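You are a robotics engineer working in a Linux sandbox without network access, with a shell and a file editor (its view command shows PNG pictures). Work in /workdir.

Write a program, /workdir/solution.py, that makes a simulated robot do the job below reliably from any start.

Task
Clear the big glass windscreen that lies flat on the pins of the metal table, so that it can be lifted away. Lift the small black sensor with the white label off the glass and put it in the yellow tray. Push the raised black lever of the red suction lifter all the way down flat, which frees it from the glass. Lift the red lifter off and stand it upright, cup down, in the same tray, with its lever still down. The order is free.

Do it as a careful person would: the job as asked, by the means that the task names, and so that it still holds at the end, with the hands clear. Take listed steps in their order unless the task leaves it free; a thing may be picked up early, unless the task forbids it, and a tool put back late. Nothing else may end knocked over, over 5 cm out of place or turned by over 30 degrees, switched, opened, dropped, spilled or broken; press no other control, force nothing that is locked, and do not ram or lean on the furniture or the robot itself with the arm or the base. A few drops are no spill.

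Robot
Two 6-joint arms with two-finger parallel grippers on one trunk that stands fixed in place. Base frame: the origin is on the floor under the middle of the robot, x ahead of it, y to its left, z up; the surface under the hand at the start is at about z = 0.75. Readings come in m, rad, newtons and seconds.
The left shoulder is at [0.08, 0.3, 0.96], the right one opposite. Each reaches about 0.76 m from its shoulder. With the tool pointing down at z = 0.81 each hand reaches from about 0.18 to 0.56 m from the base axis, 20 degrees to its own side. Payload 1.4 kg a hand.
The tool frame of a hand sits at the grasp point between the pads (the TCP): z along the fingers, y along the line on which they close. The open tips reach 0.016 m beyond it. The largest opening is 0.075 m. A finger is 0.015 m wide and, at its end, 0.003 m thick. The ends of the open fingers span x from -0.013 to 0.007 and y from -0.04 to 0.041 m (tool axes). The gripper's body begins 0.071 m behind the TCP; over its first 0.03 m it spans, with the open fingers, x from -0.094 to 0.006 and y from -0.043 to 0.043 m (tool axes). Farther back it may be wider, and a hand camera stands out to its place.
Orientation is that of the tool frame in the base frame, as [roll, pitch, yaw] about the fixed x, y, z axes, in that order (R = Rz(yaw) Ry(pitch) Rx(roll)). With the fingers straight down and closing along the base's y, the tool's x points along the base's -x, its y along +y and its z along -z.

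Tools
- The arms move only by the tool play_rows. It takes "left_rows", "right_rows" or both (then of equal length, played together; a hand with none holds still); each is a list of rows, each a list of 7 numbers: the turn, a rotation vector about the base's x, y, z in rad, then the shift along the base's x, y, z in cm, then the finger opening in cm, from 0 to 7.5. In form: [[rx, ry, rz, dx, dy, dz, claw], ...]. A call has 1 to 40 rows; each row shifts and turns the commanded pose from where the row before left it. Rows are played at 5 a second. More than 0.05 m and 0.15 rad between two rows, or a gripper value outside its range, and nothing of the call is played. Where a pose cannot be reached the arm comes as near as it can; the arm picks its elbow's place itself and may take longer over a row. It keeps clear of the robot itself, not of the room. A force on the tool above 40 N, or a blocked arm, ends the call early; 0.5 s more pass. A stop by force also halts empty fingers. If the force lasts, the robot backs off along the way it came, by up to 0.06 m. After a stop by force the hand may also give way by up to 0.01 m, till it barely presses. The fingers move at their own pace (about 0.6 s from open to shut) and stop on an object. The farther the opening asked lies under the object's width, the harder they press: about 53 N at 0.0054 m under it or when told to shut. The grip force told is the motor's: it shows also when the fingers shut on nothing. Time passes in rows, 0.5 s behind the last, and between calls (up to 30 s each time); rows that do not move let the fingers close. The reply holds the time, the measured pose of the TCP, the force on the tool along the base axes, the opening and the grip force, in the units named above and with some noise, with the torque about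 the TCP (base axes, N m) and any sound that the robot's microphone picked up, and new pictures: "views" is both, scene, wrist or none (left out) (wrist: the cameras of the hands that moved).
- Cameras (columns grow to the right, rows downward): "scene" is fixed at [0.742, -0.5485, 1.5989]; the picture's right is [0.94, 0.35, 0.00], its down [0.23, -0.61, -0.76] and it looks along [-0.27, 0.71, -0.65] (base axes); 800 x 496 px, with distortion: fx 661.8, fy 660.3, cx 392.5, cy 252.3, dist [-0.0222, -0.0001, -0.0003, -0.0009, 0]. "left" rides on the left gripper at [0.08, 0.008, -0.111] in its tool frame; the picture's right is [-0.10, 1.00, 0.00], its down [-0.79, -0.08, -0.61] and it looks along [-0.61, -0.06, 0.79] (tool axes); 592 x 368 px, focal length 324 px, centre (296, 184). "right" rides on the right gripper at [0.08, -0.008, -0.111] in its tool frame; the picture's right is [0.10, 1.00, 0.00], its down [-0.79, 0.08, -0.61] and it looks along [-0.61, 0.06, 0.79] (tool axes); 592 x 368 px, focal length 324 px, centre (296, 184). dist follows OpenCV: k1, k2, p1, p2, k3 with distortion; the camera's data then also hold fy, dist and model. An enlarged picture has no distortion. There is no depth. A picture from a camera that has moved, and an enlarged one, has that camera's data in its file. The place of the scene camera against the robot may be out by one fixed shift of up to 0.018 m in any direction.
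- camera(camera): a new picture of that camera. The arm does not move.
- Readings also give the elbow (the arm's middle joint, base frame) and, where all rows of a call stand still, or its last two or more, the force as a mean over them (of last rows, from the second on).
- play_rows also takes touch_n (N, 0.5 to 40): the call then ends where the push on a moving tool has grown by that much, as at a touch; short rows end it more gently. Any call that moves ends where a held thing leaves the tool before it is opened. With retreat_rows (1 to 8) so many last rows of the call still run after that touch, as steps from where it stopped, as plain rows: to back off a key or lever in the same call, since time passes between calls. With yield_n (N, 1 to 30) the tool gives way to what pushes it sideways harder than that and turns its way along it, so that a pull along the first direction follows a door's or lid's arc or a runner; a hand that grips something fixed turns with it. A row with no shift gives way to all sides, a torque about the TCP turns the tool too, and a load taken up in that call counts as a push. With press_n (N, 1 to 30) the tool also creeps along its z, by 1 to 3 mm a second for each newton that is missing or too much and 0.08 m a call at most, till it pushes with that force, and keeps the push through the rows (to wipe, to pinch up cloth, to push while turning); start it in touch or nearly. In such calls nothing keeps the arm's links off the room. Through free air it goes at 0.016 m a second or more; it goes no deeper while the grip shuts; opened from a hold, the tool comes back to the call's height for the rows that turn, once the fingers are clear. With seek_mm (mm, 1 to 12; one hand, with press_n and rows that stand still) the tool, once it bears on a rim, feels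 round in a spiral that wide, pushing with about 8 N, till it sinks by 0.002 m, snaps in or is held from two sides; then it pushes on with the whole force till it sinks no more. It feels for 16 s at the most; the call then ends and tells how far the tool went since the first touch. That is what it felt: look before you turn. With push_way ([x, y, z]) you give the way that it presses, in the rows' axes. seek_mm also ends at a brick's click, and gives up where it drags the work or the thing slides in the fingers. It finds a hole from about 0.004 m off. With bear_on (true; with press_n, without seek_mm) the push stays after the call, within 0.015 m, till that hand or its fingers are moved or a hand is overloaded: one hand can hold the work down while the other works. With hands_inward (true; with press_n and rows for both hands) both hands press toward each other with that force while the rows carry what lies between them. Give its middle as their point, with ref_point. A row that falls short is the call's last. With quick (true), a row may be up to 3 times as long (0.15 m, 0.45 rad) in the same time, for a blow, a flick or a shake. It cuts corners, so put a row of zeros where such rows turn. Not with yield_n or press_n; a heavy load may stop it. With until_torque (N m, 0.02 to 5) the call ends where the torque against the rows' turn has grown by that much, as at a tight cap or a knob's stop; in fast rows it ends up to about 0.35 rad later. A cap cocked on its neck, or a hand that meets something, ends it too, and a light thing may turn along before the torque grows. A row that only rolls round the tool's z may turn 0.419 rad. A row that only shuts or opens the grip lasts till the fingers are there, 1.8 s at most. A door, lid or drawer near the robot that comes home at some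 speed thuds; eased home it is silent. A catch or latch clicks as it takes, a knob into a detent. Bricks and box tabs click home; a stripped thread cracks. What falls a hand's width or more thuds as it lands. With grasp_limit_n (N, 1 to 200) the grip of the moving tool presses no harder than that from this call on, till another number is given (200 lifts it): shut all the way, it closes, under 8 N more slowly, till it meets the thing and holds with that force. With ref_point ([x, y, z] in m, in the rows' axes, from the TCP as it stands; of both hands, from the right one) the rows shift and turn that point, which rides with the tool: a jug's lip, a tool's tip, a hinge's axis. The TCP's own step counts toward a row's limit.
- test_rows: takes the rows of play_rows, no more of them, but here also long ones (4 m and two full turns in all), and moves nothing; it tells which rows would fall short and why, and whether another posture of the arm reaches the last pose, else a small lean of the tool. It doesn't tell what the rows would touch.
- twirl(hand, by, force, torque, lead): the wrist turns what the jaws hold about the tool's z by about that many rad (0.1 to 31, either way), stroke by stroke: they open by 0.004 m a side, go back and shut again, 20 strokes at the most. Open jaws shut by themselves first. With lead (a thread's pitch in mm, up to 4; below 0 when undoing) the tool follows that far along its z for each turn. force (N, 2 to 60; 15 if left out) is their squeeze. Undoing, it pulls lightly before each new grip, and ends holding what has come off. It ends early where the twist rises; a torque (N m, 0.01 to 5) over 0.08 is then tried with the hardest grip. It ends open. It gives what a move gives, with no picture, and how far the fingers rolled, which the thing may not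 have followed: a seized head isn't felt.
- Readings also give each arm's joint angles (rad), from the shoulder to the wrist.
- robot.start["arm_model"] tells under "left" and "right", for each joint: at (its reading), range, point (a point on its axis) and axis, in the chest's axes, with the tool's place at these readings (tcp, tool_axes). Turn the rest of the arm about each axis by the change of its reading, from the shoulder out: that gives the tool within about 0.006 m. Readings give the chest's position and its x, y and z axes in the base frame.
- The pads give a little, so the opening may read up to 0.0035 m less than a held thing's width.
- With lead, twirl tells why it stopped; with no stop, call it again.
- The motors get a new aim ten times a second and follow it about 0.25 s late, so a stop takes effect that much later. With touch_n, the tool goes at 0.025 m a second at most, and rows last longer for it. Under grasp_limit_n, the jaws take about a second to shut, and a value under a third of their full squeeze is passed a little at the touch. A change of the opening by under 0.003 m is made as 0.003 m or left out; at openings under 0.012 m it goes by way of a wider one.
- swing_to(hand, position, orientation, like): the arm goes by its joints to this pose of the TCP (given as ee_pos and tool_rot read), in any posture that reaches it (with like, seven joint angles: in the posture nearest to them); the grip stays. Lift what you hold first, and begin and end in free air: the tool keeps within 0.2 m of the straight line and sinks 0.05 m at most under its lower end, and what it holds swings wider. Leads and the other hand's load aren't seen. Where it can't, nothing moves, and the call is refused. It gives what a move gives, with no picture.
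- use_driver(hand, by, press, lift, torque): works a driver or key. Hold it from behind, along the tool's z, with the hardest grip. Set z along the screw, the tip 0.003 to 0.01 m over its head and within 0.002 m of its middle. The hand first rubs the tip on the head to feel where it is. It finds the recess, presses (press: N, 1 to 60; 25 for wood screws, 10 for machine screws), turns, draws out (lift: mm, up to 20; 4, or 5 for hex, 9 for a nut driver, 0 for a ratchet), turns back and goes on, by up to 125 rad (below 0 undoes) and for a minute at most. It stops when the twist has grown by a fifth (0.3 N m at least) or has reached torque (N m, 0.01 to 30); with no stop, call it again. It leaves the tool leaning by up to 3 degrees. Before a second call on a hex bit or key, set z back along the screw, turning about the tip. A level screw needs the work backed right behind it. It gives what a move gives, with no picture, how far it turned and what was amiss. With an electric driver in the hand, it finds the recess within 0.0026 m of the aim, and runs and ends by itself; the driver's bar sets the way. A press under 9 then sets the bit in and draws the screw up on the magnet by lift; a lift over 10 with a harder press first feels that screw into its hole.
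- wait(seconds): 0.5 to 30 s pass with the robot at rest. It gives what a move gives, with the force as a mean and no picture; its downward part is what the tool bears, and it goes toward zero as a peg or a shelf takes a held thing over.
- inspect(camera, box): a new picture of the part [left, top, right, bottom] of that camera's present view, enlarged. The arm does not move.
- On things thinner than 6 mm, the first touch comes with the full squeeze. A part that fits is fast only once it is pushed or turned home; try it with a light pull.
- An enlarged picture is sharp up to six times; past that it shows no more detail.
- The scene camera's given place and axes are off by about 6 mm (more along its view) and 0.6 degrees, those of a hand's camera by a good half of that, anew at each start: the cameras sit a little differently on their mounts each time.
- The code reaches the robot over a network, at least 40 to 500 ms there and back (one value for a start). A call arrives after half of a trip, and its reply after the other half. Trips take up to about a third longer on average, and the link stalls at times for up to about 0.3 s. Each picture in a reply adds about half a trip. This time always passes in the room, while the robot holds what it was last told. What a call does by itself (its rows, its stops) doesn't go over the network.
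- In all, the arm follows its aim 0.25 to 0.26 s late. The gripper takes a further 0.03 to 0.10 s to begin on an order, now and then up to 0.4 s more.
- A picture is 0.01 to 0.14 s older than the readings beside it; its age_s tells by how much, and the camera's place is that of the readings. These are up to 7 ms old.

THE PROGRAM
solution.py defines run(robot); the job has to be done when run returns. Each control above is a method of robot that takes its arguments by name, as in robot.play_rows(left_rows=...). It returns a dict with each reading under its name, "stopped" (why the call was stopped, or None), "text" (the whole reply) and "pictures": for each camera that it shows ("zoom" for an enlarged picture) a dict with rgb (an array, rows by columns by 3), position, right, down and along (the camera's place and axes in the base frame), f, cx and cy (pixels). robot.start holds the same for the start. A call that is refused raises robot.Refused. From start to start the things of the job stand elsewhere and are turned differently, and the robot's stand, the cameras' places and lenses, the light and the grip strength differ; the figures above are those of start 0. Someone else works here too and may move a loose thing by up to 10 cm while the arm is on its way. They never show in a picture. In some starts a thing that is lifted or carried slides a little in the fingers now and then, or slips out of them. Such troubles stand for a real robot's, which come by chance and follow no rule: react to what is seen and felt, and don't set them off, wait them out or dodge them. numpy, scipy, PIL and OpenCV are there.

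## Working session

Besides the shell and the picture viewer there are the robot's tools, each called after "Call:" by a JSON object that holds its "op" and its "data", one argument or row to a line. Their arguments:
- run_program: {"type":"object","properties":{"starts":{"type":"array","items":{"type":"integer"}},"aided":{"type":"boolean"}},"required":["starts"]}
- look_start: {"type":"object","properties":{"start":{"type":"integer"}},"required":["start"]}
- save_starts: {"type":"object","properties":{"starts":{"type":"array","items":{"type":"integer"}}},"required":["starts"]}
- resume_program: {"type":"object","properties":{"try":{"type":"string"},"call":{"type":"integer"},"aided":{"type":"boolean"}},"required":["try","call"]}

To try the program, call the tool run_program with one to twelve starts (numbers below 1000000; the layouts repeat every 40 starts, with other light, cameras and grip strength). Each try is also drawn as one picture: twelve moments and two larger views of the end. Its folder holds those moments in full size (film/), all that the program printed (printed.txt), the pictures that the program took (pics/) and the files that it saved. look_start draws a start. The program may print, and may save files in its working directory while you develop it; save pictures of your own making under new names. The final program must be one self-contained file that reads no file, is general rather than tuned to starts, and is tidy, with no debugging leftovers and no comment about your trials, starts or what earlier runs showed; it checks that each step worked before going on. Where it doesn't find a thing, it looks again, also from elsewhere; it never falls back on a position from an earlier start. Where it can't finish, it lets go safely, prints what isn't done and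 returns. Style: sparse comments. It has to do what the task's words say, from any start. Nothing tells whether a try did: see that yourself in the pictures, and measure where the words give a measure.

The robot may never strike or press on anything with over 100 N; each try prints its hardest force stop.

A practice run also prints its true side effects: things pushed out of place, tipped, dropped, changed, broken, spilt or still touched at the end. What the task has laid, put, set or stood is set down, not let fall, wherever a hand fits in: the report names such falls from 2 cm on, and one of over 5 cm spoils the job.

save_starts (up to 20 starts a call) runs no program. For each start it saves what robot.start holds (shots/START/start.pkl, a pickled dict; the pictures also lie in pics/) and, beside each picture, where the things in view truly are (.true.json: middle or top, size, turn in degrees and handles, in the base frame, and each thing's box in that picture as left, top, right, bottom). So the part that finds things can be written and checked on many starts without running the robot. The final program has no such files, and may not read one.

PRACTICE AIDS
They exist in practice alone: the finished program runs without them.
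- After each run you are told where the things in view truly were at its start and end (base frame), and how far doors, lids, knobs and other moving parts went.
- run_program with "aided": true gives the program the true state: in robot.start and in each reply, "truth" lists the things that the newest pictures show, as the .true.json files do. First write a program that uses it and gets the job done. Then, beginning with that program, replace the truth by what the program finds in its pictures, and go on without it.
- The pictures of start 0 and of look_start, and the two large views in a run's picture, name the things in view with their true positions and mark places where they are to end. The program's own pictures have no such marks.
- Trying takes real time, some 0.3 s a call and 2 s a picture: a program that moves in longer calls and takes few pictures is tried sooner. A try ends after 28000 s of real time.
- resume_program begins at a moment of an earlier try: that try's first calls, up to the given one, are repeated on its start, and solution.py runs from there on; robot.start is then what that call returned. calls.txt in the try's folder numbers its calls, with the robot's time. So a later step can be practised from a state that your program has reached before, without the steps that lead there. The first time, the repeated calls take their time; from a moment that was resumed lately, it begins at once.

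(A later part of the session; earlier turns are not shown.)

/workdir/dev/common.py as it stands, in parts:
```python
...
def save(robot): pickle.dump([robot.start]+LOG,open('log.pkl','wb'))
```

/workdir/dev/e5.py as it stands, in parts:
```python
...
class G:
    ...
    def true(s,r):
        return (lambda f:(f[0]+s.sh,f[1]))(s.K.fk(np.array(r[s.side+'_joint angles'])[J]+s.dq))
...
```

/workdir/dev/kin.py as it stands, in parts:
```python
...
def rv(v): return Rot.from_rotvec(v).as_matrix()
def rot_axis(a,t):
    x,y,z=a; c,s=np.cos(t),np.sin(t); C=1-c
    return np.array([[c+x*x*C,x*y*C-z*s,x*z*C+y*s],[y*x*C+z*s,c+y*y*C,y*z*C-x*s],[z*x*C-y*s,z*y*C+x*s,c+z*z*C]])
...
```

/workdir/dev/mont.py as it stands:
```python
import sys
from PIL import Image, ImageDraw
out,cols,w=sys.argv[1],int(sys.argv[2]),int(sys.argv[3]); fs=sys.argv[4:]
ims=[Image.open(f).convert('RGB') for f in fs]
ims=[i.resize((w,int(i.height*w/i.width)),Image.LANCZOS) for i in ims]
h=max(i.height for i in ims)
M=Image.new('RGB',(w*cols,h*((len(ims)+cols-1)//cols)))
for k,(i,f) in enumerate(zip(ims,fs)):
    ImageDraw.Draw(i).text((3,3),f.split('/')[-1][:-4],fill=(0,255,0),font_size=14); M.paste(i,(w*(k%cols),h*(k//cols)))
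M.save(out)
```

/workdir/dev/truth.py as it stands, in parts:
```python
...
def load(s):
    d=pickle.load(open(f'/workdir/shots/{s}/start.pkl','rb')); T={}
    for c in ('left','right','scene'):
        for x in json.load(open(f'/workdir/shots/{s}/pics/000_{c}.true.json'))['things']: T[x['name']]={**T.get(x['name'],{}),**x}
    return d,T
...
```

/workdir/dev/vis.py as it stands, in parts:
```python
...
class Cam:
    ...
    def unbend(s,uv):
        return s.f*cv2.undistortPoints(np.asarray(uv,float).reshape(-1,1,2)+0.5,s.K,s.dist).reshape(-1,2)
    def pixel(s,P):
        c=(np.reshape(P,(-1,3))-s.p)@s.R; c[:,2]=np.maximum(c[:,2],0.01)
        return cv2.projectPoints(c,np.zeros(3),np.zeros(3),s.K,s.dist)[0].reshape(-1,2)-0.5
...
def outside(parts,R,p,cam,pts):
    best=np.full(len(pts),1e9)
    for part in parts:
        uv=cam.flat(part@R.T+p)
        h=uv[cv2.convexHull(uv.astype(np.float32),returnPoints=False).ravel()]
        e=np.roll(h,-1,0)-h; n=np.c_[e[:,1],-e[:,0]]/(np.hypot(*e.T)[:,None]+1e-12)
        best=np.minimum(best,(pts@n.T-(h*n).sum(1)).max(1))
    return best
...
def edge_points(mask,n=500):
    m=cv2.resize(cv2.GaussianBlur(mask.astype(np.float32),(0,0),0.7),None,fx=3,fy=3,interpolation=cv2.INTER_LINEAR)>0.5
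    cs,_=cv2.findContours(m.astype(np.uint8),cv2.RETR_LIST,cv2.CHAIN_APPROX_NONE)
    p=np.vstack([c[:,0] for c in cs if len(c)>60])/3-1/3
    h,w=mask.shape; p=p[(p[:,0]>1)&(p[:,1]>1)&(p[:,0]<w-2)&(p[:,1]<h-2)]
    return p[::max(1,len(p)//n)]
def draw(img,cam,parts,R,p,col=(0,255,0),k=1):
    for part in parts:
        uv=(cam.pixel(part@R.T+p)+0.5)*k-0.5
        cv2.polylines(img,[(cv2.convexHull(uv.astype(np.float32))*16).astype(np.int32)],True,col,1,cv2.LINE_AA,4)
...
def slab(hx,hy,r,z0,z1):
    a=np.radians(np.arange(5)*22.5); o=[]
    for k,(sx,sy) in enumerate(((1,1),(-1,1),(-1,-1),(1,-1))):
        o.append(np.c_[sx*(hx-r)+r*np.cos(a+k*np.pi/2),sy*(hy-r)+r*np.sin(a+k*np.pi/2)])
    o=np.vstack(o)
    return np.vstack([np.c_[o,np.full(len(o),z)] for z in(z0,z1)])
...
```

View /workdir/start0/pics/000_scene.png

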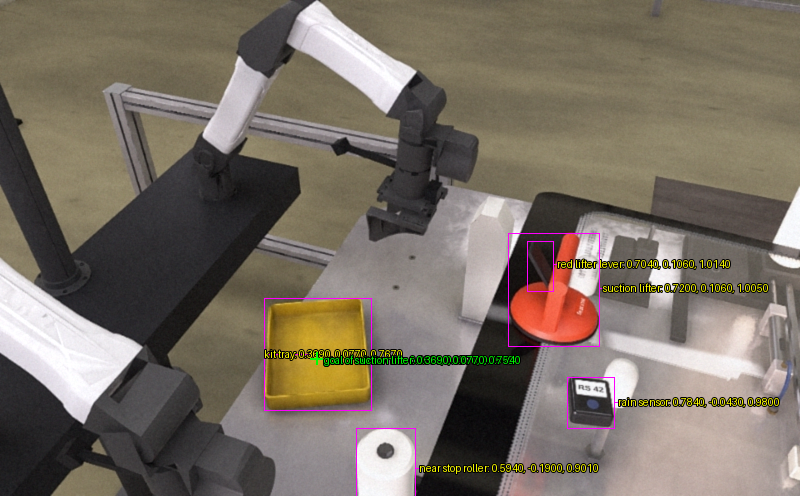

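```bash
cd /workdir; rm -f dev/c_006*.png; ls runs/008_start0/pics | grep png; cat runs/008_start0/printed.txt | cut -c1-260; cat dev/tab.py
```

```text
000_left.png
000_right.png
000_scene.png
008_right.png
009_right.png
010_right.png
012_right.png
017_zoom.png
018_scene.png
019_scene.png
020_scene.png
021_scene.png
022_zoom.png
023_scene.png
027_left.png
028_left.png
029_scene.png
030_scene.png
031_scene.png
032_scene.png
033_scene.png
034_scene.png
035_scene.png
036_scene.png
037_zoom.png
038_left.png
038_scene.png
039_zoom.png
040_left.png
041_left.png
042_left.png
043_left.png
045_left.png
046_left.png
046_scene.png
047_zoom.png
048_left.png
048_scene.png
049_left.png
049_scene.png
hover err [-76. -30.  -5.] ik 0.524 F [-6.6, -2.6, 3.9] w 0.0194  51.9 [0.72, 0.106, 1.005] [0.786, -0.042, 0.979] 13.0 ['stops so far: 1']
down err [-79. -32. -34.] ik 0.500 F [-3.9, -2.5, 3.6] w 0.0199  51.9 [0.72, 0.106, 1.005] [0.786, -0.042, 0.979] 13.0 ['stops so far: 1']
down err [-70. -28. -17.] ik 0.485 F [-6.8, -3.1, 3.7] w 0.0199  51.9 [0.72, 0.106, 1.005] [0.786, -0.042, 0.979] 13.0 ['stops so far: 1']
down err [-64. -26.  -3.] ik 0.471 F [-0.7, 0.2, 7.5] w 0.0199  51.9 [0.72, 0.106, 1.005] [0.786, -0.042, 0.979] 13.0 ['stops so far: 1']
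drag err [-24. -10.  -7.] ik 0.419 F [-7.0, -2.4, 0.9] w 0.0199  51.9 [0.72, 0.106, 1.005] [0.786, -0.042, 0.979] 13.0 ['stops so far: 1']
drag err [ 8.  3. -2.] ik 0.365 F [-2.5, -1.6, 0.2] w 0.0202  51.9 [0.72, 0.106, 1.005] [0.786, -0.042, 0.979] 13.0 ['stops so far: 1']
drag err [44. 16. 62.] ik 0.309 F [-3.7, -2.0, 5.8] w 0.0202  51.9 [0.72, 0.106, 1.005] [0.786, -0.042, 0.979] 13.0 ['stops so far: 1']
drag err [64. 24. 84.] ik 0.270 F [-3.0, -0.3, 5.1] w 0.0199  51.9 [0.72, 0.106, 1.005] [0.786, -0.042, 0.979] 13.0 ['stops so far: 1']
up err [ 15.   3. -71.] ik 0.373 F [14.7, 5.2, 2.4] w 0.0202  51.9 [0.72, 0.106, 1.005] [0.786, -0.042, 0.979] 13.0 ['stops so far: 1']
hover err [ 0. -0.  1.] ik 0.000 F [-11.0, 4.6, -5.0] w 0.0  51.9 [0.72, 0.106, 1.005] [0.786, -0.042, 0.979] 13.0 ['stops so far: 1']
push0.095 err [2. 1. 3.] ik 0.000 F [1.5, -0.6, 2.2] w 0.0  51.9 [0.72, 0.106, 1.005] [0.786, -0.042, 0.979] 13.0 ['stops so far: 1']
push0.080 err [ 8. -1. 16.] ik 0.000 F [5.6, -1.6, 3.8] w 0.0  51.1 [0.72, 0.106, 1.005] [0.786, -0.042, 0.979] 13.0 ['stops so far: 1']
push0.065 err [12. -0. 29.] ik 0.000 F [4.4, -1.9, 4.6] w 0.0  49.3 [0.72, 0.106, 1.005] [0.786, -0.042, 0.979] 13.0 ['stops so far: 1']
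push0.050 err [14.  1. 40.] ik 0.000 F [4.1, -1.6, 3.3] w 0.0  45.1 [0.72, 0.106, 1.005] [0.786, -0.042, 0.979] 13.0 ['stops so far: 1']
push0.035 err [ 7. -1. 21.] ik 0.000 F [-2.1, 1.5, 1.9] w 0.0  16.4 [0.72, 0.106, 1.005] [0.786, -0.042, 0.979] 13.0 ['stops so far: 1']
push0.020 err [ 6. -0. 18.] ik 0.000 F [-0.7, 0.4, 2.6] w 0.0  -0.0 [0.72, 0.106, 1.005] [0.786, -0.042, 0.979] 13.0 ['heard: click', 'stops so far: 1']
push0.005 err [ 9.  0. 32.] ik 0.000 F [-2.2, 0.7, 4.3] w 0.0  -0.0 [0.72, 0.106, 1.005] [0.786, -0.042, 0.979] 13.0 ['stops so far: 1']
push-0.010 err [13. -1. 45.] ik 0.000 F [-1.7, 0.5, 5.4] w 0.0  -0.0 [0.72, 0.106, 1.005] [0.786, -0.042, 0.979] 13.0 ['stops so far: 1']
off err [  3.  -1. -12.] ik 0.000 F [0.6, 0.6, -1.8] w 0.0  -0.0 [0.72, 0.105, 1.005] [0.786, -0.042, 0.979] 13.0 ['stops so far: 1']
pre err [-0.  0.  0.] ik 0.000 F [2.4, -1.2, 2.6] w 0.0485  -0.0 [0.72, 0.105, 1.005] [0.786, -0.042, 0.979] 13.0 ['stops so far: 1']
at err [-0. -1. -0.] ik 0.000 F [-8.7, 3.0, -3.4] w 0.0485  -0.0 [0.72, 0.105, 1.005] [0.786, -0.042, 0.979] 13.0 ['stops so far: 1']
grip err [ 1. -0.  1.] ik 0.000 F [-8.3, 2.2, 0.3] w 0.0214  -0.0 [0.72, 0.106, 1.005] [0.786, -0.042, 0.979] 13.0 ['stops so far: 1']
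lift err [ -1.  -1. -23.] ik 0.000 F [1.3, -1.1, -2.6] w 0.0214  -0.0 [0.715, 0.107, 1.008] [0.786, -0.042, 0.979] 13.0 ['stops so far: 1']
lift err [  1.  -1. -52.] ik 0.000 F [13.1, -5.7, 0.5] w 0.0214  -0.0 [0.687, 0.11, 1.018] [0.786, -0.042, 0.979] 13.0 ['stops so far: 1']
import pickle, json, os, numpy as np
from PIL import Image, ImageDraw
np.set_printoptions(precision=3,suppress=True,linewidth=200)
S=[]
for s in sorted(map(int,os.listdir('shots'))):
    if not os.path.exists(f'shots/{s}/start.pkl'): continue
    d=pickle.load(open(f'shots/{s}/start.pkl','rb'))
    T={}
    for c in ('left','right','scene'):
        for x in json.load(open(f'shots/{s}/pics/000_{c}.true.json'))['things']:
            T[x['name']+('_t' if 'top' in x else '')]=x
    g=lambda n,k: T.get(n,{}).get(k)
    tr=g('kit tray_t','top') or g('kit tray','centre')
    print(s,'Lif',g('suction lifter','centre'),g('suction lifter','yaw'),'S',g('rain sensor','centre'),g('rain sensor','yaw'),'T',tr[:2] if tr else None,g('kit tray_t','yaw'),'L',np.round(d['left_ee_pos'],2),'R',np.round(d['right_ee_pos'],2), set(T)-{'kit tray','kit tray_t','suction lifter','rain sensor','red lifter lever','near stop roller','far stop roller','glass feeler'} or '')
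    S.append((s,d['pictures']['scene']['rgb']))
for k in range(0,len(S),12):
    im=Image.new('RGB',(533*3,330*4))
    for i,(s,r) in enumerate(S[k:k+12]):
        a=Image.fromarray(r).resize((533,330),Image.LANCZOS); ImageDraw.Draw(a).text((5,5),str(s),fill=(0,255,0),font_size=20)
        im.paste(a,(533*(i%3),330*(i//3)))
    im.save(f'dev/sheet{k//12}.png')
```

View /workdir/dev/sheet0.png

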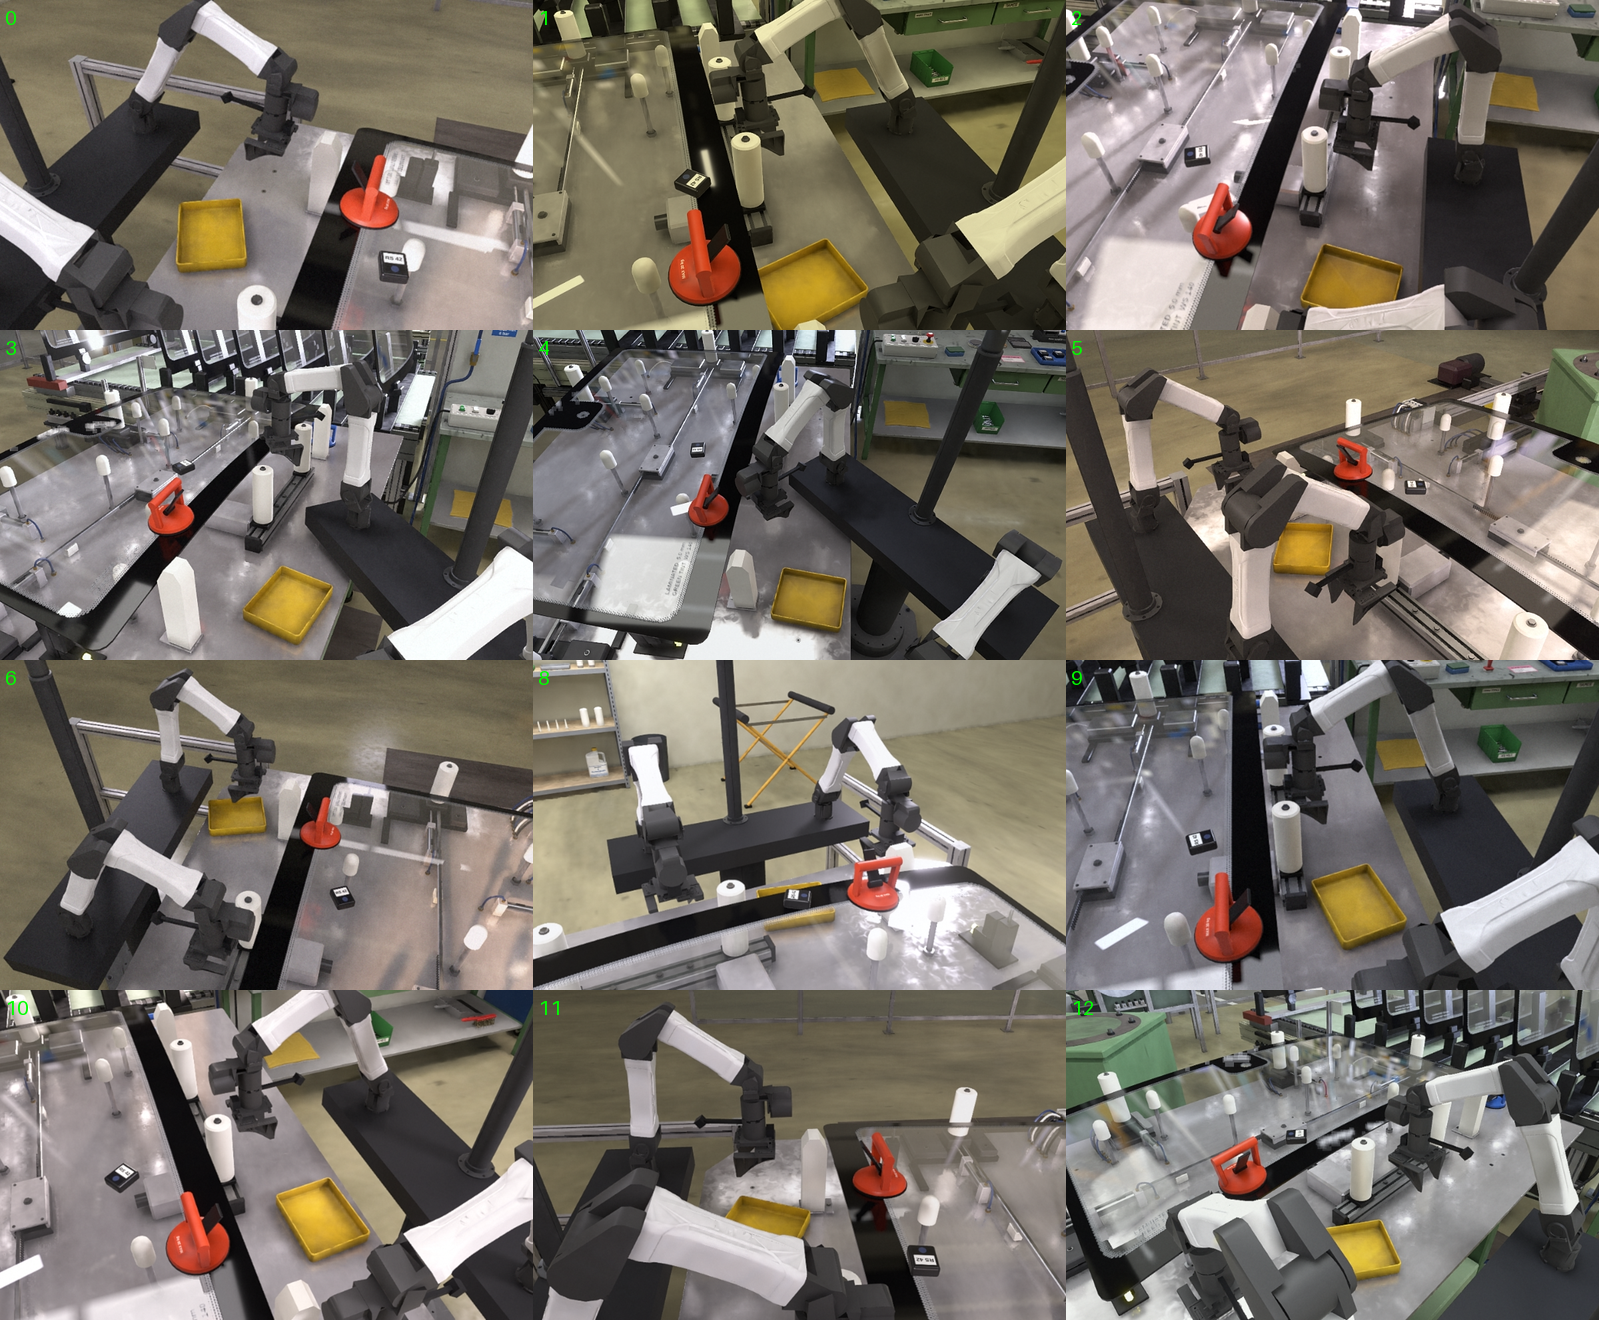

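```bash
cd /workdir; P=runs/008_start0/pics; python3 dev/mont.py dev/m.png 3 560 $P/027_left.png $P/028_left.png $P/036_scene.png $P/037_zoom.png $P/038_left.png $P/039_zoom.png $P/041_left.png $P/045_left.png $P/046_left.png $P/047_zoom.png $P/049_left.png $P/049_scene.png; python3 dev/tab.py | cut -c1-200
```

```text
0 Lif [0.72, 0.106, 1.005] -90.0 S [0.784, -0.043, 0.98] 12.0 T [0.369, 0.077] -63.0 L [0.4  0.3  0.88] R [ 0.39 -0.3   0.88] 
1 Lif [0.62, 0.106, 1.005] -90.0 S [0.616, -0.092, 0.983] 46.0 T [0.427, 0.05] 15.0 L [0.3  0.3  0.89] R [ 0.4  -0.3   0.88] 
2 Lif [0.57, 0.056, 1.005] -90.0 S [0.689, -0.125, 0.982] 113.0 T [0.306, 0.012] -8.0 L [0.31 0.3  0.89] R [ 0.31 -0.3   0.88] 
3 Lif [0.584, -0.364, 1.005] -135.0 S [0.498, -0.595, 0.984] 113.0 T [0.338, -0.165] 37.0 L [0.4  0.3  0.89] R [ 0.16 -0.54  0.99] 
4 Lif [0.513, -0.364, 1.005] -135.0 S [0.413, -0.598, 0.984] -34.0 T [0.395, -0.04] -51.0 L [0.4  0.3  0.89] R [ 0.3  -0.3   0.88] 
5 Lif [0.62, 0.056, 1.005] -90.0 S [0.674, -0.148, 0.983] 49.0 T [0.429, 0.039] 49.0 L [0.31 0.3  0.89] R [ 0.31 -0.3   0.88] 
6 Lif [0.62, 0.106, 1.005] -90.0 S [0.711, -0.119, 0.984] 31.0 T [0.296, 0.306] 21.0 L [0.3  0.3  0.89] R [ 0.4  -0.3   0.88] 
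8 Lif [0.67, 0.106, 1.005] -90.0 S [0.637, -0.07, 0.981] 150.0 T [0.393, 0.033] None L [0.4  0.3  0.89] R [ 0.4  -0.3   0.88] 
9 Lif [0.62, 0.106, 1.005] -90.0 S [0.673, -0.112, 0.983] -76.0 T [0.347, -0.077] -76.0 L [0.31 0.3  0.88] R [ 0.4  -0.3   0.88] 
10 Lif [0.67, 0.056, 1.005] -90.0 S [0.775, -0.146, 0.983] 123.0 T [0.349, -0.053] -87.0 L [0.4  0.3  0.89] R [ 0.4  -0.3   0.88] 
11 Lif [0.62, 0.106, 1.005] -90.0 S [0.636, -0.149, 0.985] 173.0 T [0.364, 0.184] 158.0 L [0.31 0.3  0.89] R [ 0.4  -0.3   0.89] 
12 Lif [0.67, 0.106, 1.005] -90.0 S [0.698, -0.09, 0.982] 139.0 T [0.439, -0.052] 59.0 L [0.4  0.3  0.89] R [ 0.4  -0.3   0.89] 
13 Lif [0.62, 0.206, 1.005] -90.0 S [0.737, 0.063, 0.979] -111.0 T [0.403, 0.262] -7.0 L [0.3  0.3  0.89] R [ 0.4  -0.3   0.88] 
14 Lif [0.62, 0.106, 1.005] -90.0 S [0.74, -0.12, 0.984] -125.0 T [0.387, 0.025] 39.0 L [0.31 0.3  0.88] R [ 0.4  -0.3   0.88] 
15 Lif [0.67, 0.156, 1.005] -90.0 S [0.72, -0.096, 0.985] 116.0 T [0.473, 0.181] -43.0 L [0.4  0.3  0.89] R [ 0.4  -0.3   0.88] 
16 Lif [0.67, 0.156, 1.005] -90.0 S [0.726, -0.014, 0.981] 70.0 T [0.411, 0.037] -2.0 L [0.4  0.3  0.89] R [ 0.4  -0.3   0.88] 
17 Lif [0.548, -0.399, 1.005] -135.0 S [0.461, -0.607, 0.983] 92.0 T [0.217, -0.251] 152.0 L [0.4  0.3  0.89] R [ 0.16 -0.54  0.99] 
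18 Lif [0.67, 0.156, 1.005] -90.0 S [0.665, -0.066, 0.984] -28.0 T [0.364, -0.087] -93.0 L [0.4 0.3 0.9] R [ 0.4  -0.3   0.88] 
19 Lif [0.62, 0.006, 1.005] -90.0 S [0.748, -0.179, 0.982] 18.0 T [0.32, -0.093] -112.0 L [0.4  0.3  0.89] R [ 0.31 -0.3   0.88] 
20 Lif [0.62, 0.006, 1.005] -90.0 S [0.694, -0.126, 0.978] 102.0 T [0.298, -0.07] None L [0.4  0.3  0.89] R [ 0.31 -0.3   0.88] 
21 Lif [0.72, 0.106, 1.005] -90.0 S [0.665, -0.111, 0.983] -140.0 T [0.391, -0.076] 140.0 L [0.4  0.3  0.89] R [ 0.39 -0.3   0.88] 
22 Lif [0.67, 0.056, 1.005] -90.0 S [0.622, -0.155, 0.983] -171.0 T [0.408, -0.145] 167.0 L [0.4  0.3  0.89] R [ 0.4  -0.3   0.89] 
23 Lif [0.62, 0.106, 1.005] -90.0 S [0.695, -0.133, 0.984] -78.0 T [0.333, -0.101] -4.0 L [0.31 0.3  0.89] R [ 0.4  -0.3   0.88] 
24 Lif [0.548, -0.399, 1.005] -135.0 S [0.471, -0.527, 0.979] 112.0 T [0.267, -0.19] -145.0 L [0.4  0.3  0.88] R [ 0.16 -0.54  0.99] 
25 Lif [0.67, 0.106, 1.005] -90.0 S [0.628, -0.148, 0.985] -12.0 T [0.444, 0.148] 170.0 L [0.4  0.3  0.88] R [ 0.4  -0.3   0.88] 
26 Lif [0.62, 0.106, 1.005] -90.0 S [0.712, -0.084, 0.982] 7.0 T [0.336, 0.139] 160.0 L [0.31 0.3  0.89] R [ 0.4  -0.3   0.88] 
27 Lif [0.67, 0.156, 1.005] -90.0 S [0.767, 0.001, 0.98] -5.0 T [0.355, 0.179] -115.0 L [0.4  0.3  0.88] R [ 0.4  -0.3   0.88] 
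28 Lif [0.67, 0.156, 1.005] -90.0 S [0.676, -0.063, 0.983] -114.0 T [0.463, 0.106] -130.0 L [0.39 0.3  0.89] R [ 0.4  -0.3   0.88] 
29 Lif [0.62, 0.006, 1.005] -90.0 S [0.656, -0.175, 0.982] 103.0 T [0.333, 0.074] -82.0 L [0.4  0.3  0.88] R [ 0.31 -0.3   0.88] 
30 Lif [0.67, 0.056, 1.005] -90.0 S [0.666, -0.147, 0.983] -44.0 T [0.336, -0.026] None L [0.4  0.3  0.89] R [ 0.4  -0.3   0.89] 
31 Lif [0.57, 0.056, 1.005] -90.0 S [0.674, -0.157, 0.983] -120.0 T [0.286, -0.042] -90.0 L [0.3  0.3  0.89] R [ 0.31 -0.3   0.88] 
32 Lif [0.62, 0.056, 1.005] -90.0 S [0.606, -0.171, 0.984] 57.0 T [0.44, 0.043] -98.0 L [0.3  0.3  0.88] R [ 0.3  -0.3   0.88] 
33 Lif [0.62, 0.106, 1.005] -90.0 S [0.654, -0.053, 0.98] -127.0 T [0.338, 0.077] -5.0 L [0.31 0.3  0.88] R [ 0.4  -0.3   0.88] 
34 Lif [0.67, 0.156, 1.005] -90.0 S [0.774, 0.028, 0.978] 74.0 T [0.366, 0.103] -9.0 L [0.4  0.3  0.89] R [ 0.4  -0.3   0.88] 
35 Lif [0.725, -0.152, 1.005] -135.0 S [0.582, -0.355, 0.985] 36.0 T [0.532, 0.124] -117.0 L [0.31 0.3  1.03] R [ 0.24 -0.46  1.03] 
36 Lif [0.57, 0.056, 1.005] -90.0 S [0.613, -0.157, 0.983] -59.0 T [0.3, 0.102] 78.0 L [0.31 0.3  0.88] R [ 0.31 -0.3   0.88] 
37 Lif [0.67, 0.156, 1.005] -90.0 S [0.672, 0.003, 0.98] -128.0 T [0.323, 0.126] 168.0 L [0.4  0.3  0.88] R [ 0.4  -0.3   0.88] 
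38 Lif [0.62, 0.106, 1.005] -90.0 S [0.708, -0.107, 0.983] -104.0 T [0.305, -0.118] -5.0 L [0.31 0.3  0.88] R [ 0.4  -0.3   0.88] 
39 Lif [0.67, 0.056, 1.005] -90.0 S [0.773, -0.189, 0.985] 112.0 T [0.339, 0.136] 99.0 L [0.4  0.3  0.89] R [ 0.4  -0.3   0.89] 
```

View /workdir/dev/m.png

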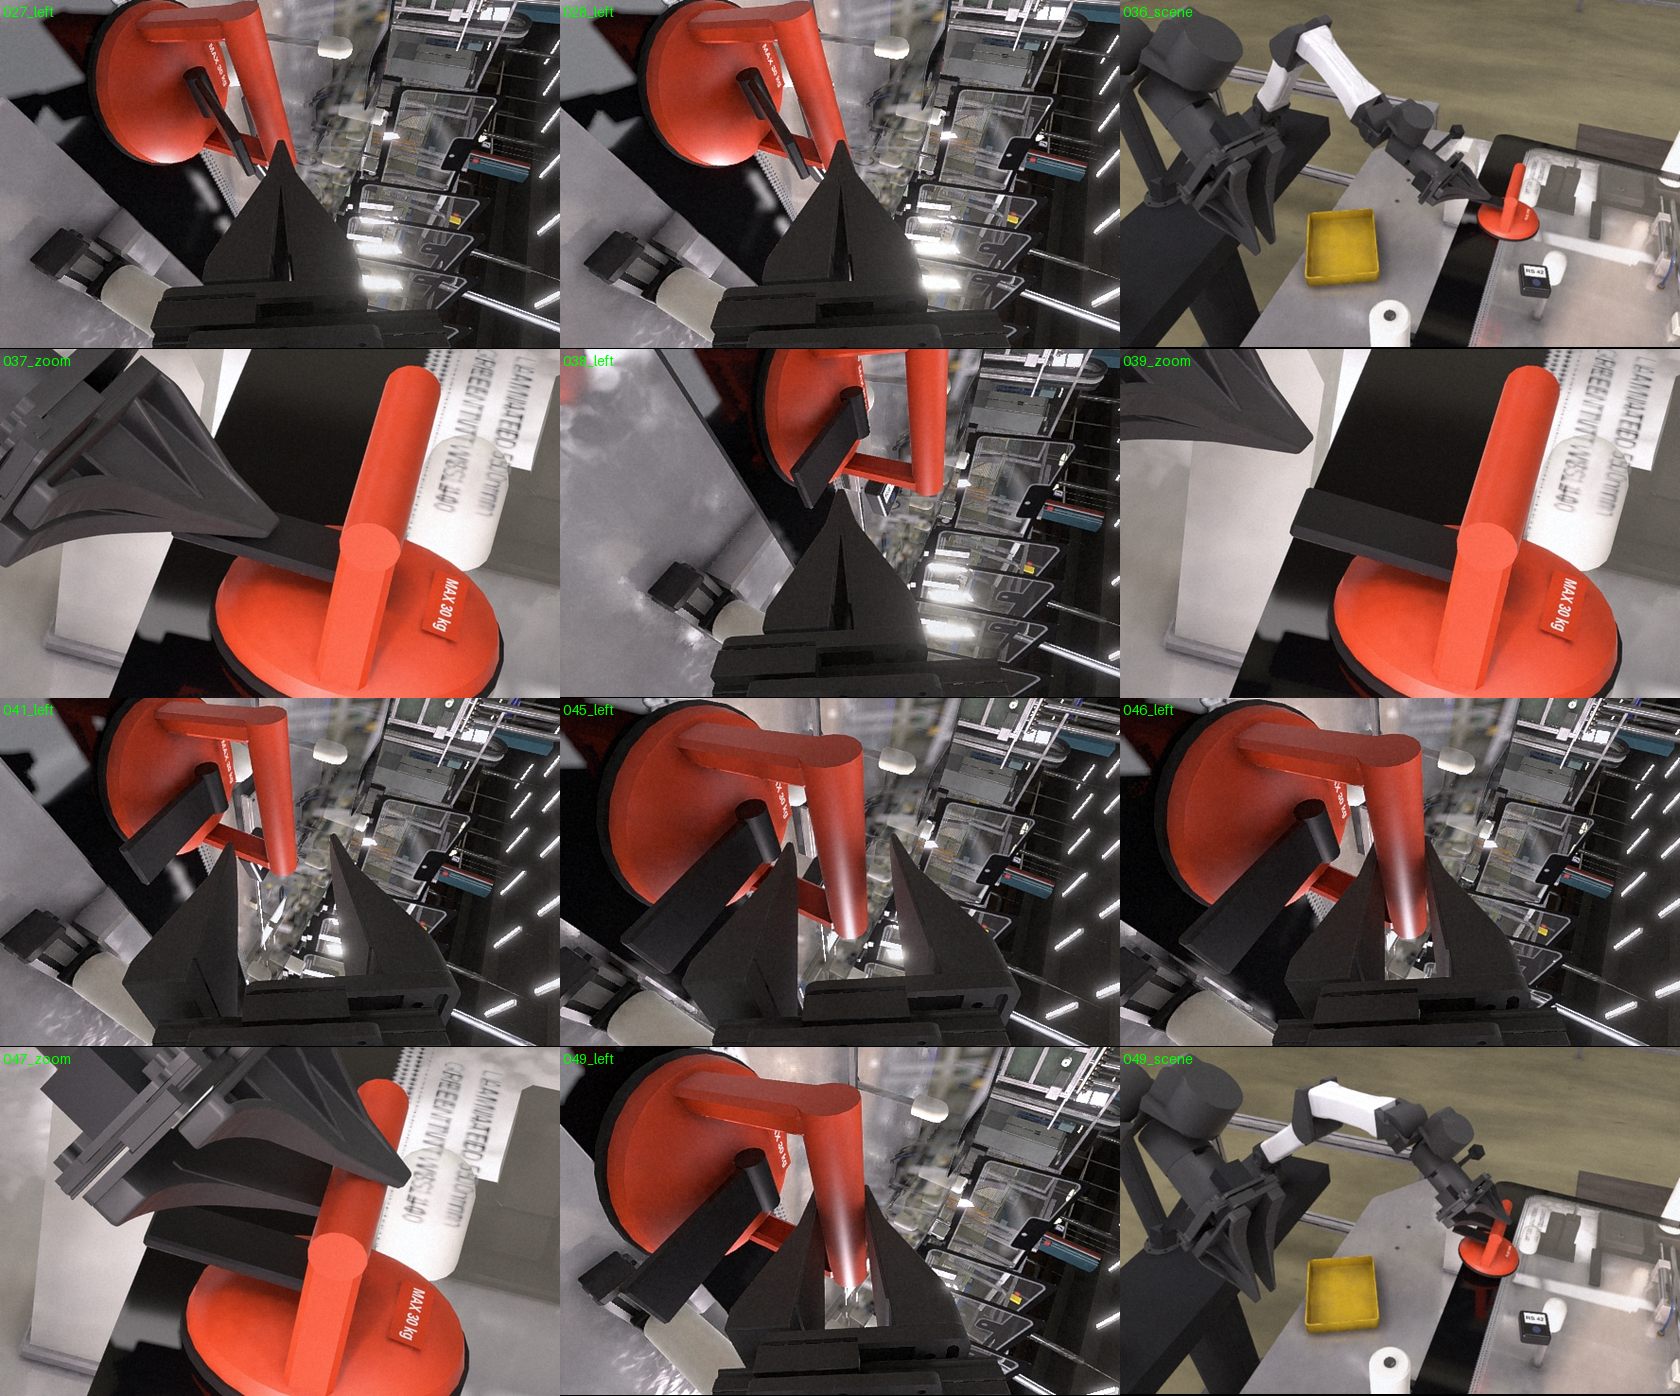

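```bash
cd /workdir; cat > dev/k2.py <<'EOF'
import pickle,numpy as np
np.set_printoptions(precision=4,suppress=True,linewidth=200)
d=pickle.load(open('shots/0/start.pkl','rb'))
print(d.keys())
for s in('left','right'):
    m=d['arm_model'][s]
    for k in m: print(s,k,np.array(m[k]).tolist())
print({k:(v if k!='rgb' else v.shape) for k,v in d['pictures']['left'].items()})
print({k:(v if k!='rgb' else v.shape) for k,v in d['pictures']['scene'].items()})
print(json.dumps(json.load(open('shots/0/pics/000_scene.true.json')))) if (json:=__import__('json')) else 0
EOF
python3 dev/k2.py; cat dev/cal5.py | head -80
```

```text
dict_keys(['stopped', 'text', 'time_s', 'left_ee_pos', 'left_tool_rot', 'left_force', 'left_ft_torque', 'left_gripper_width', 'left_grasp_force', 'left_joint angles', 'left_elbow', 'right_ee_pos', 'right_tool_rot', 'right_force', 'right_ft_torque', 'right_gripper_width', 'right_grasp_force', 'right_joint angles', 'right_elbow', 'chest position', 'chest axes', 'pictures', 'arm_model'])
left at [0.00401, 0.46461, 0.0, 1.63345, 1.03865, 1.56434, -0.00576]
left range [[-2.58309, 3.01942], [-1.53589, 2.05949], [0.0, 0.0], [0.03491, 3.05433], [-1.53589, 1.53589], [0.03491, 3.10669], [-2.05949, 2.05949]]
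left point [[0.06, 0.3, -0.0409], [0.08, 0.2999, 0.0], [0.08, 0.2999, 0.0], [0.1983, 0.2994, 0.236], [0.4402, 0.2985, 0.1646], [0.4801, 0.2983, 0.0908], [0.4407, 0.2983, 0.0553]]
left axis [[0.0, 0.0, -1.0], [0.004, 1.0, 0.0], [0.0, 0.0, 0.0], [0.004, 1.0, 0.0], [0.004, 1.0, 0.0], [1.0, -0.004, 0.0049], [-0.0049, 0.0065, 1.0]]
left slides [False, False, False, False, False, False, False]
left tcp [0.3974, 0.2978, -0.0759]
left tool_axes [[-0.9999, 0.0097, -0.0049], [0.0098, 0.9999, -0.0064], [0.0049, -0.0065, -1.0]]
right at [-0.00471, 0.46827, 0.0, 1.63049, 1.0554, 1.57551, -0.00541]
right range [[-2.58309, 3.01942], [-1.53589, 2.05949], [0.0, 0.0], [0.03491, 3.05433], [-1.53589, 1.53589], [0.03491, 3.10669], [-2.05949, 2.05949]]
right point [[0.06, -0.3, -0.0409], [0.08, -0.3001, 0.0], [0.08, -0.3001, 0.0], [0.1992, -0.3006, 0.2356], [0.441, -0.3018, 0.164], [0.4796, -0.302, 0.0895], [0.4397, -0.302, 0.0547]]
right axis [[0.0, 0.0, 1.0], [0.0047, 1.0, 0.0], [0.0, 0.0, 0.0], [0.0047, 1.0, 0.0], [0.0047, 1.0, 0.0], [-0.9999, 0.0047, 0.0125], [-0.0125, -0.0047, -0.9999]]
right slides [False, False, False, False, False, False, False]
right tcp [0.394, -0.3026, -0.0757]
right tool_axes [[-0.9999, -0.0007, 0.0125], [-0.0008, 1.0, -0.0047], [-0.0125, -0.0047, -0.9999]]
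{'position': array([0.3166, 0.3071, 0.9948]), 'right': array([ 0.1071,  0.9942, -0.0048]), 'down': array([ 0.7831, -0.0814,  0.6165]), 'along': array([ 0.6125, -0.0698, -0.7874]), 'f': 323.9, 'cx': 296.0, 'cy': 184.0, 'age_s': 0.063, 'rgb': (368, 592, 3)}
{'position': array([ 0.742 , -0.5485,  1.5989]), 'right': array([0.9366, 0.3505, 0.    ]), 'down': array([ 0.228 , -0.6092, -0.7595]), 'along': array([-0.2662,  0.7113, -0.6505]), 'f': 661.8, 'cx': 392.5, 'cy': 252.3, 'fy': 660.3, 'dist': array([-0.0222, -0.0001, -0.0003, -0.0009,  0.    ]), 'model': 'radial', 'age_s': 0.077, 'rgb': (496, 800, 3)}
{"time_s": 0.0, "things": [{"name": "rain sensor", "centre": [0.784, -0.043, 0.98], "size": [0.046, 0.056, 0.022], "yaw": 12.0, "tilt": 4, "foot_top_z": [0.966, 0.993], "box": [567, 377, 614, 428]}, {"name": "kit tray", "top": [0.369, 0.077, 0.754], "size": [0.192, 0.152], "yaw": -63.0}, {"name": "red lifter lever", "centre": [0.704, 0.106, 1.014], "handles": [[0.682, 0.11, 1.046]], "moves": "turns", "axis": [0.0, 1.0, -0.1], "pivot": [0.72, 0.104, 0.992], "now": 51.9, "shut_open": [0.0, 52.0], "box": [527, 241, 553, 291]}, {"name": "suction lifter", "centre": [0.72, 0.106, 1.005], "size": [0.118, 0.118, 0.097], "yaw": -90.0, "tilt": 6, "foot_top_z": [0.951, 1.059], "handles": [[0.72, 0.109, 1.042]], "box": [508, 233, 599, 346]}, {"name": "near stop roller", "centre": [0.594, -0.19, 0.901], "moves": "turns", "axis": [0.0, 0.0, 1.0], "pivot": [0.594, -0.19, 0.812], "now": 0.0, "shut_open": [0.0, 360.0], "box": [356, 428, 415, 511]}, {"name": "kit tray", "centre": [0.369, 0.077, 0.767], "size": [0.2, 0.16, 0.035], "yaw": -63.0, "tilt": 0, "foot_top_z": [0.75, 0.785], "box": [264, 298, 371, 410]}, {"name": "far stop roller", "centre": [0.594, -0.56, 0.901], "moves": "turns", "axis":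 [0.0, 0.0, 1.0], "pivot": [0.594, -0.56, 0.812], "now": 0.0, "shut_open": [0.0, 360.0]}]}
src=open('dev/cal4.py').read()
src=src[:src.index("if __name__")].replace("      print(k[0][-1]","      K=ds[0]['K']; d0=dict(ds[0],q=K.at,tau=grav(K,K.at),t=K.tcp,Rt=K.R,x0=(K.tcp,K.R)); print('st',1000*(camof(v,d0)[1]-K.tcp),end=' ')\n      print(k[0][-1]")
exec(src)
solve('shift',{(39,42):0.02})
solve('shift+sag',{(39,42):0.02,(12,18):0.02})
solve('shift+bl',{(39,42):0.02,(30,36):0.02})
solve('shift+gain',{(39,42):0.02,(24,30):0.03})
solve('shift+f',{(39,42):0.02,(18,20):0.03})
```

```bash
cd /workdir; ls runs/004_start0/pics/*.png runs/005_start0/pics/*.png runs/007_start*/pics/*.png | tr '\n' ' '; python3 dev/mont.py dev/m.png 2 800 runs/004_start0/pics/001_zoom.png runs/004_start0/pics/002_zoom.png
```

```text
runs/004_start0/pics/000_left.png runs/004_start0/pics/000_right.png runs/004_start0/pics/000_scene.png runs/004_start0/pics/001_zoom.png runs/004_start0/pics/002_zoom.png runs/004_start0/pics/003_zoom.png runs/004_start0/pics/005_left.png runs/004_start0/pics/005_scene.png runs/004_start0/pics/007_right.png runs/004_start0/pics/008_left.png runs/004_start0/pics/008_scene.png runs/004_start0/pics/009_left.png runs/004_start0/pics/010_left.png runs/004_start0/pics/010_scene.png runs/004_start0/pics/012_left.png runs/004_start0/pics/012_scene.png runs/004_start0/pics/013_zoom.png runs/005_start0/pics/000_left.png runs/005_start0/pics/000_right.png runs/005_start0/pics/000_scene.png runs/005_start0/pics/008_right.png runs/005_start0/pics/008_scene.png runs/005_start0/pics/009_zoom.png runs/005_start0/pics/014_left.png runs/005_start0/pics/014_scene.png runs/005_start0/pics/015_zoom.png runs/005_start0/pics/016_scene.png runs/005_start0/pics/017_scene.png runs/005_start0/pics/018_scene.png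 runs/005_start0/pics/019_scene.png runs/005_start0/pics/020_scene.png runs/005_start0/pics/021_scene.png runs/005_start0/pics/022_scene.png runs/005_start0/pics/023_scene.png runs/005_start0/pics/024_zoom.png runs/005_start0/pics/025_left.png runs/005_start0/pics/025_scene.png runs/005_start0/pics/026_zoom.png runs/007_start0/pics/000_left.png runs/007_start0/pics/000_right.png runs/007_start0/pics/000_scene.png runs/007_start21/pics/000_left.png runs/007_start21/pics/000_right.png runs/007_start21/pics/000_scene.png 
```

View /workdir/dev/m.png

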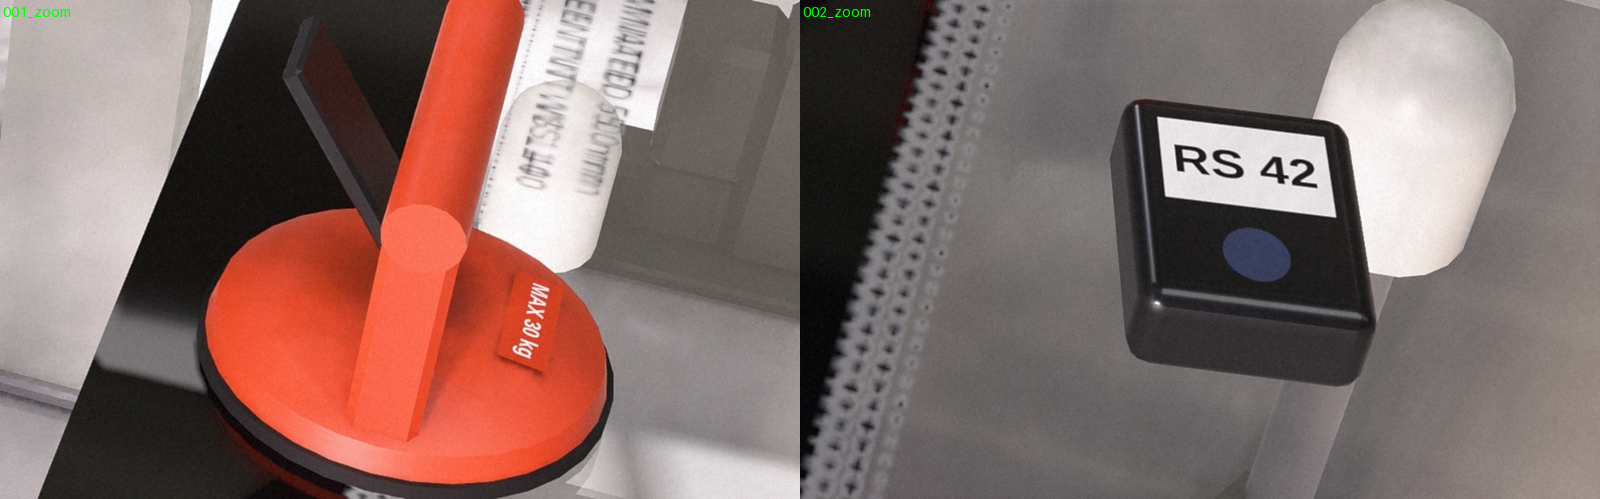

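```bash
cd /workdir; cat runs/004_start0/pics/002_zoom.json; cat > dev/s1.py <<'EOF'
for f in('kin','vis','truth'): exec(open(f'dev/{f}.py').read())
from PIL import Image
np.set_printoptions(precision=4,suppress=True,linewidth=200)
j=json.load(open('runs/004_start0/pics/002_zoom.json')); j=j.get('camera',j) if isinstance(j.get('camera'),dict) else j
rgb=np.array(Image.open('runs/004_start0/pics/002_zoom.png').convert('RGB'))
cam=Cam({**j,'rgb':rgb})
R0=rot_axis([1,0,0],-np.radians(3.6))@rot_axis([0,0,1],np.radians(12)); p0=np.array([0.784,-0.043,0.98])
# silhouette of dark body
g=cv2.GaussianBlur(rgb.astype(np.float32).mean(2),(0,0),1.5)
from scipy.ndimage import binary_fill_holes
m=(g<84); n,l,st,_=cv2.connectedComponentsWithStats(m.astype(np.uint8)); m=binary_fill_holes(l==l[260,380])
e=cam.unbend(edge_points(m,400))
r=0.004
body=[np.vstack([slab(.023-r*(1-np.cos(a)),.028-r*(1-np.cos(a)),max(r*np.cos(a),1e-4),-.007-r*np.sin(a),.007+r*np.sin(a)) for a in np.radians([0,30,60,90])])]
lab=np.array([[357.5,117.5],[526.5,139],[536,217],[366,195]])
def res(x):
    R=rv(x[:3])@R0; p=p0+x[3:6]
    L=np.array([[-x[6],x[8],.011],[x[6],x[8],.011],[x[6],x[7],.011],[-x[6],x[7],.011]])
    return np.r_[outside(body,R,p,cam,e)*0.3,(cam.pixel(L@R.T+p)-lab).ravel()*3,x[:3]/0.02,x[3:6]/0.02]
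o=least_squares(res,[0,0,0,0,0,0,.018,.002,.023],loss='soft_l1',x_scale=0.01); x=o.x; print(x,np.abs(res(x)[:400]).mean()/0.3)
R=rv(x[:3])@R0; p=p0+x[3:6]
im=rgb.copy(); draw(im,cam,body,R,p)
xs=np.arange(-300,301)*1e-4; ys=-np.arange(-330,331)*1e-4
P=np.stack(np.broadcast_arrays(xs[None],ys[:,None],0.011),-1).reshape(-1,3)@R.T+p
uv=cam.pixel(P).reshape(len(ys),len(xs),2).astype(np.float32)
t=cv2.remap(rgb,uv[...,0],uv[...,1],cv2.INTER_LINEAR)
b=(t[...,2].astype(int)-t[...,0]>20); yy,xx=np.nonzero(b); print('dot',xs[xx].mean(),ys[yy].mean(),np.sqrt(b.sum()/np.pi)*1e-4)
k=(t.mean(2)<110)&(np.abs(xs)<.0175)[None]&((ys>.004)&(ys<.021))[:,None]; yy,xx=np.nonzero(k); print('text',xs[xx].min(),xs[xx].max(),ys[yy].min(),ys[yy].max(),k.sum()*1e-8)
print(t[b].mean(0),t[120:130,150:450].mean((0,1)),t[480:520,130:190].mean((0,1)))
M=np.zeros((661,1401,3),np.uint8); M[:im.shape[0],:800]=im; M[:,800:]=t; Image.fromarray(M).save('dev/m.png')
EOF
python3 dev/s1.py
```

```text
{"position": [0.742, -0.5485, 1.5989], "right": [0.9366, 0.3505, 0.0], "down": [0.228, -0.6092, -0.7595], "along": [-0.2662, 0.7113, -0.6505], "f": 3699.6, "cx": -667.9, "cy": -599.1, "age_s": 0.074}[-0.0006  0.0178  0.0084  0.008   0.011  -0.0077  0.0171 -0.0007  0.0203] 0.5624327276402099
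dot -0.00013360887381658898 -0.013259403702133674 0.00671219645797512
text -0.017400000000000002 0.017400000000000002 0.0041 0.020900000000000002 8.724e-05
[56.3402 62.3292 91.1491] [198.563  194.6813 195.8993] [28.0467 26.6858 25.8987]
```

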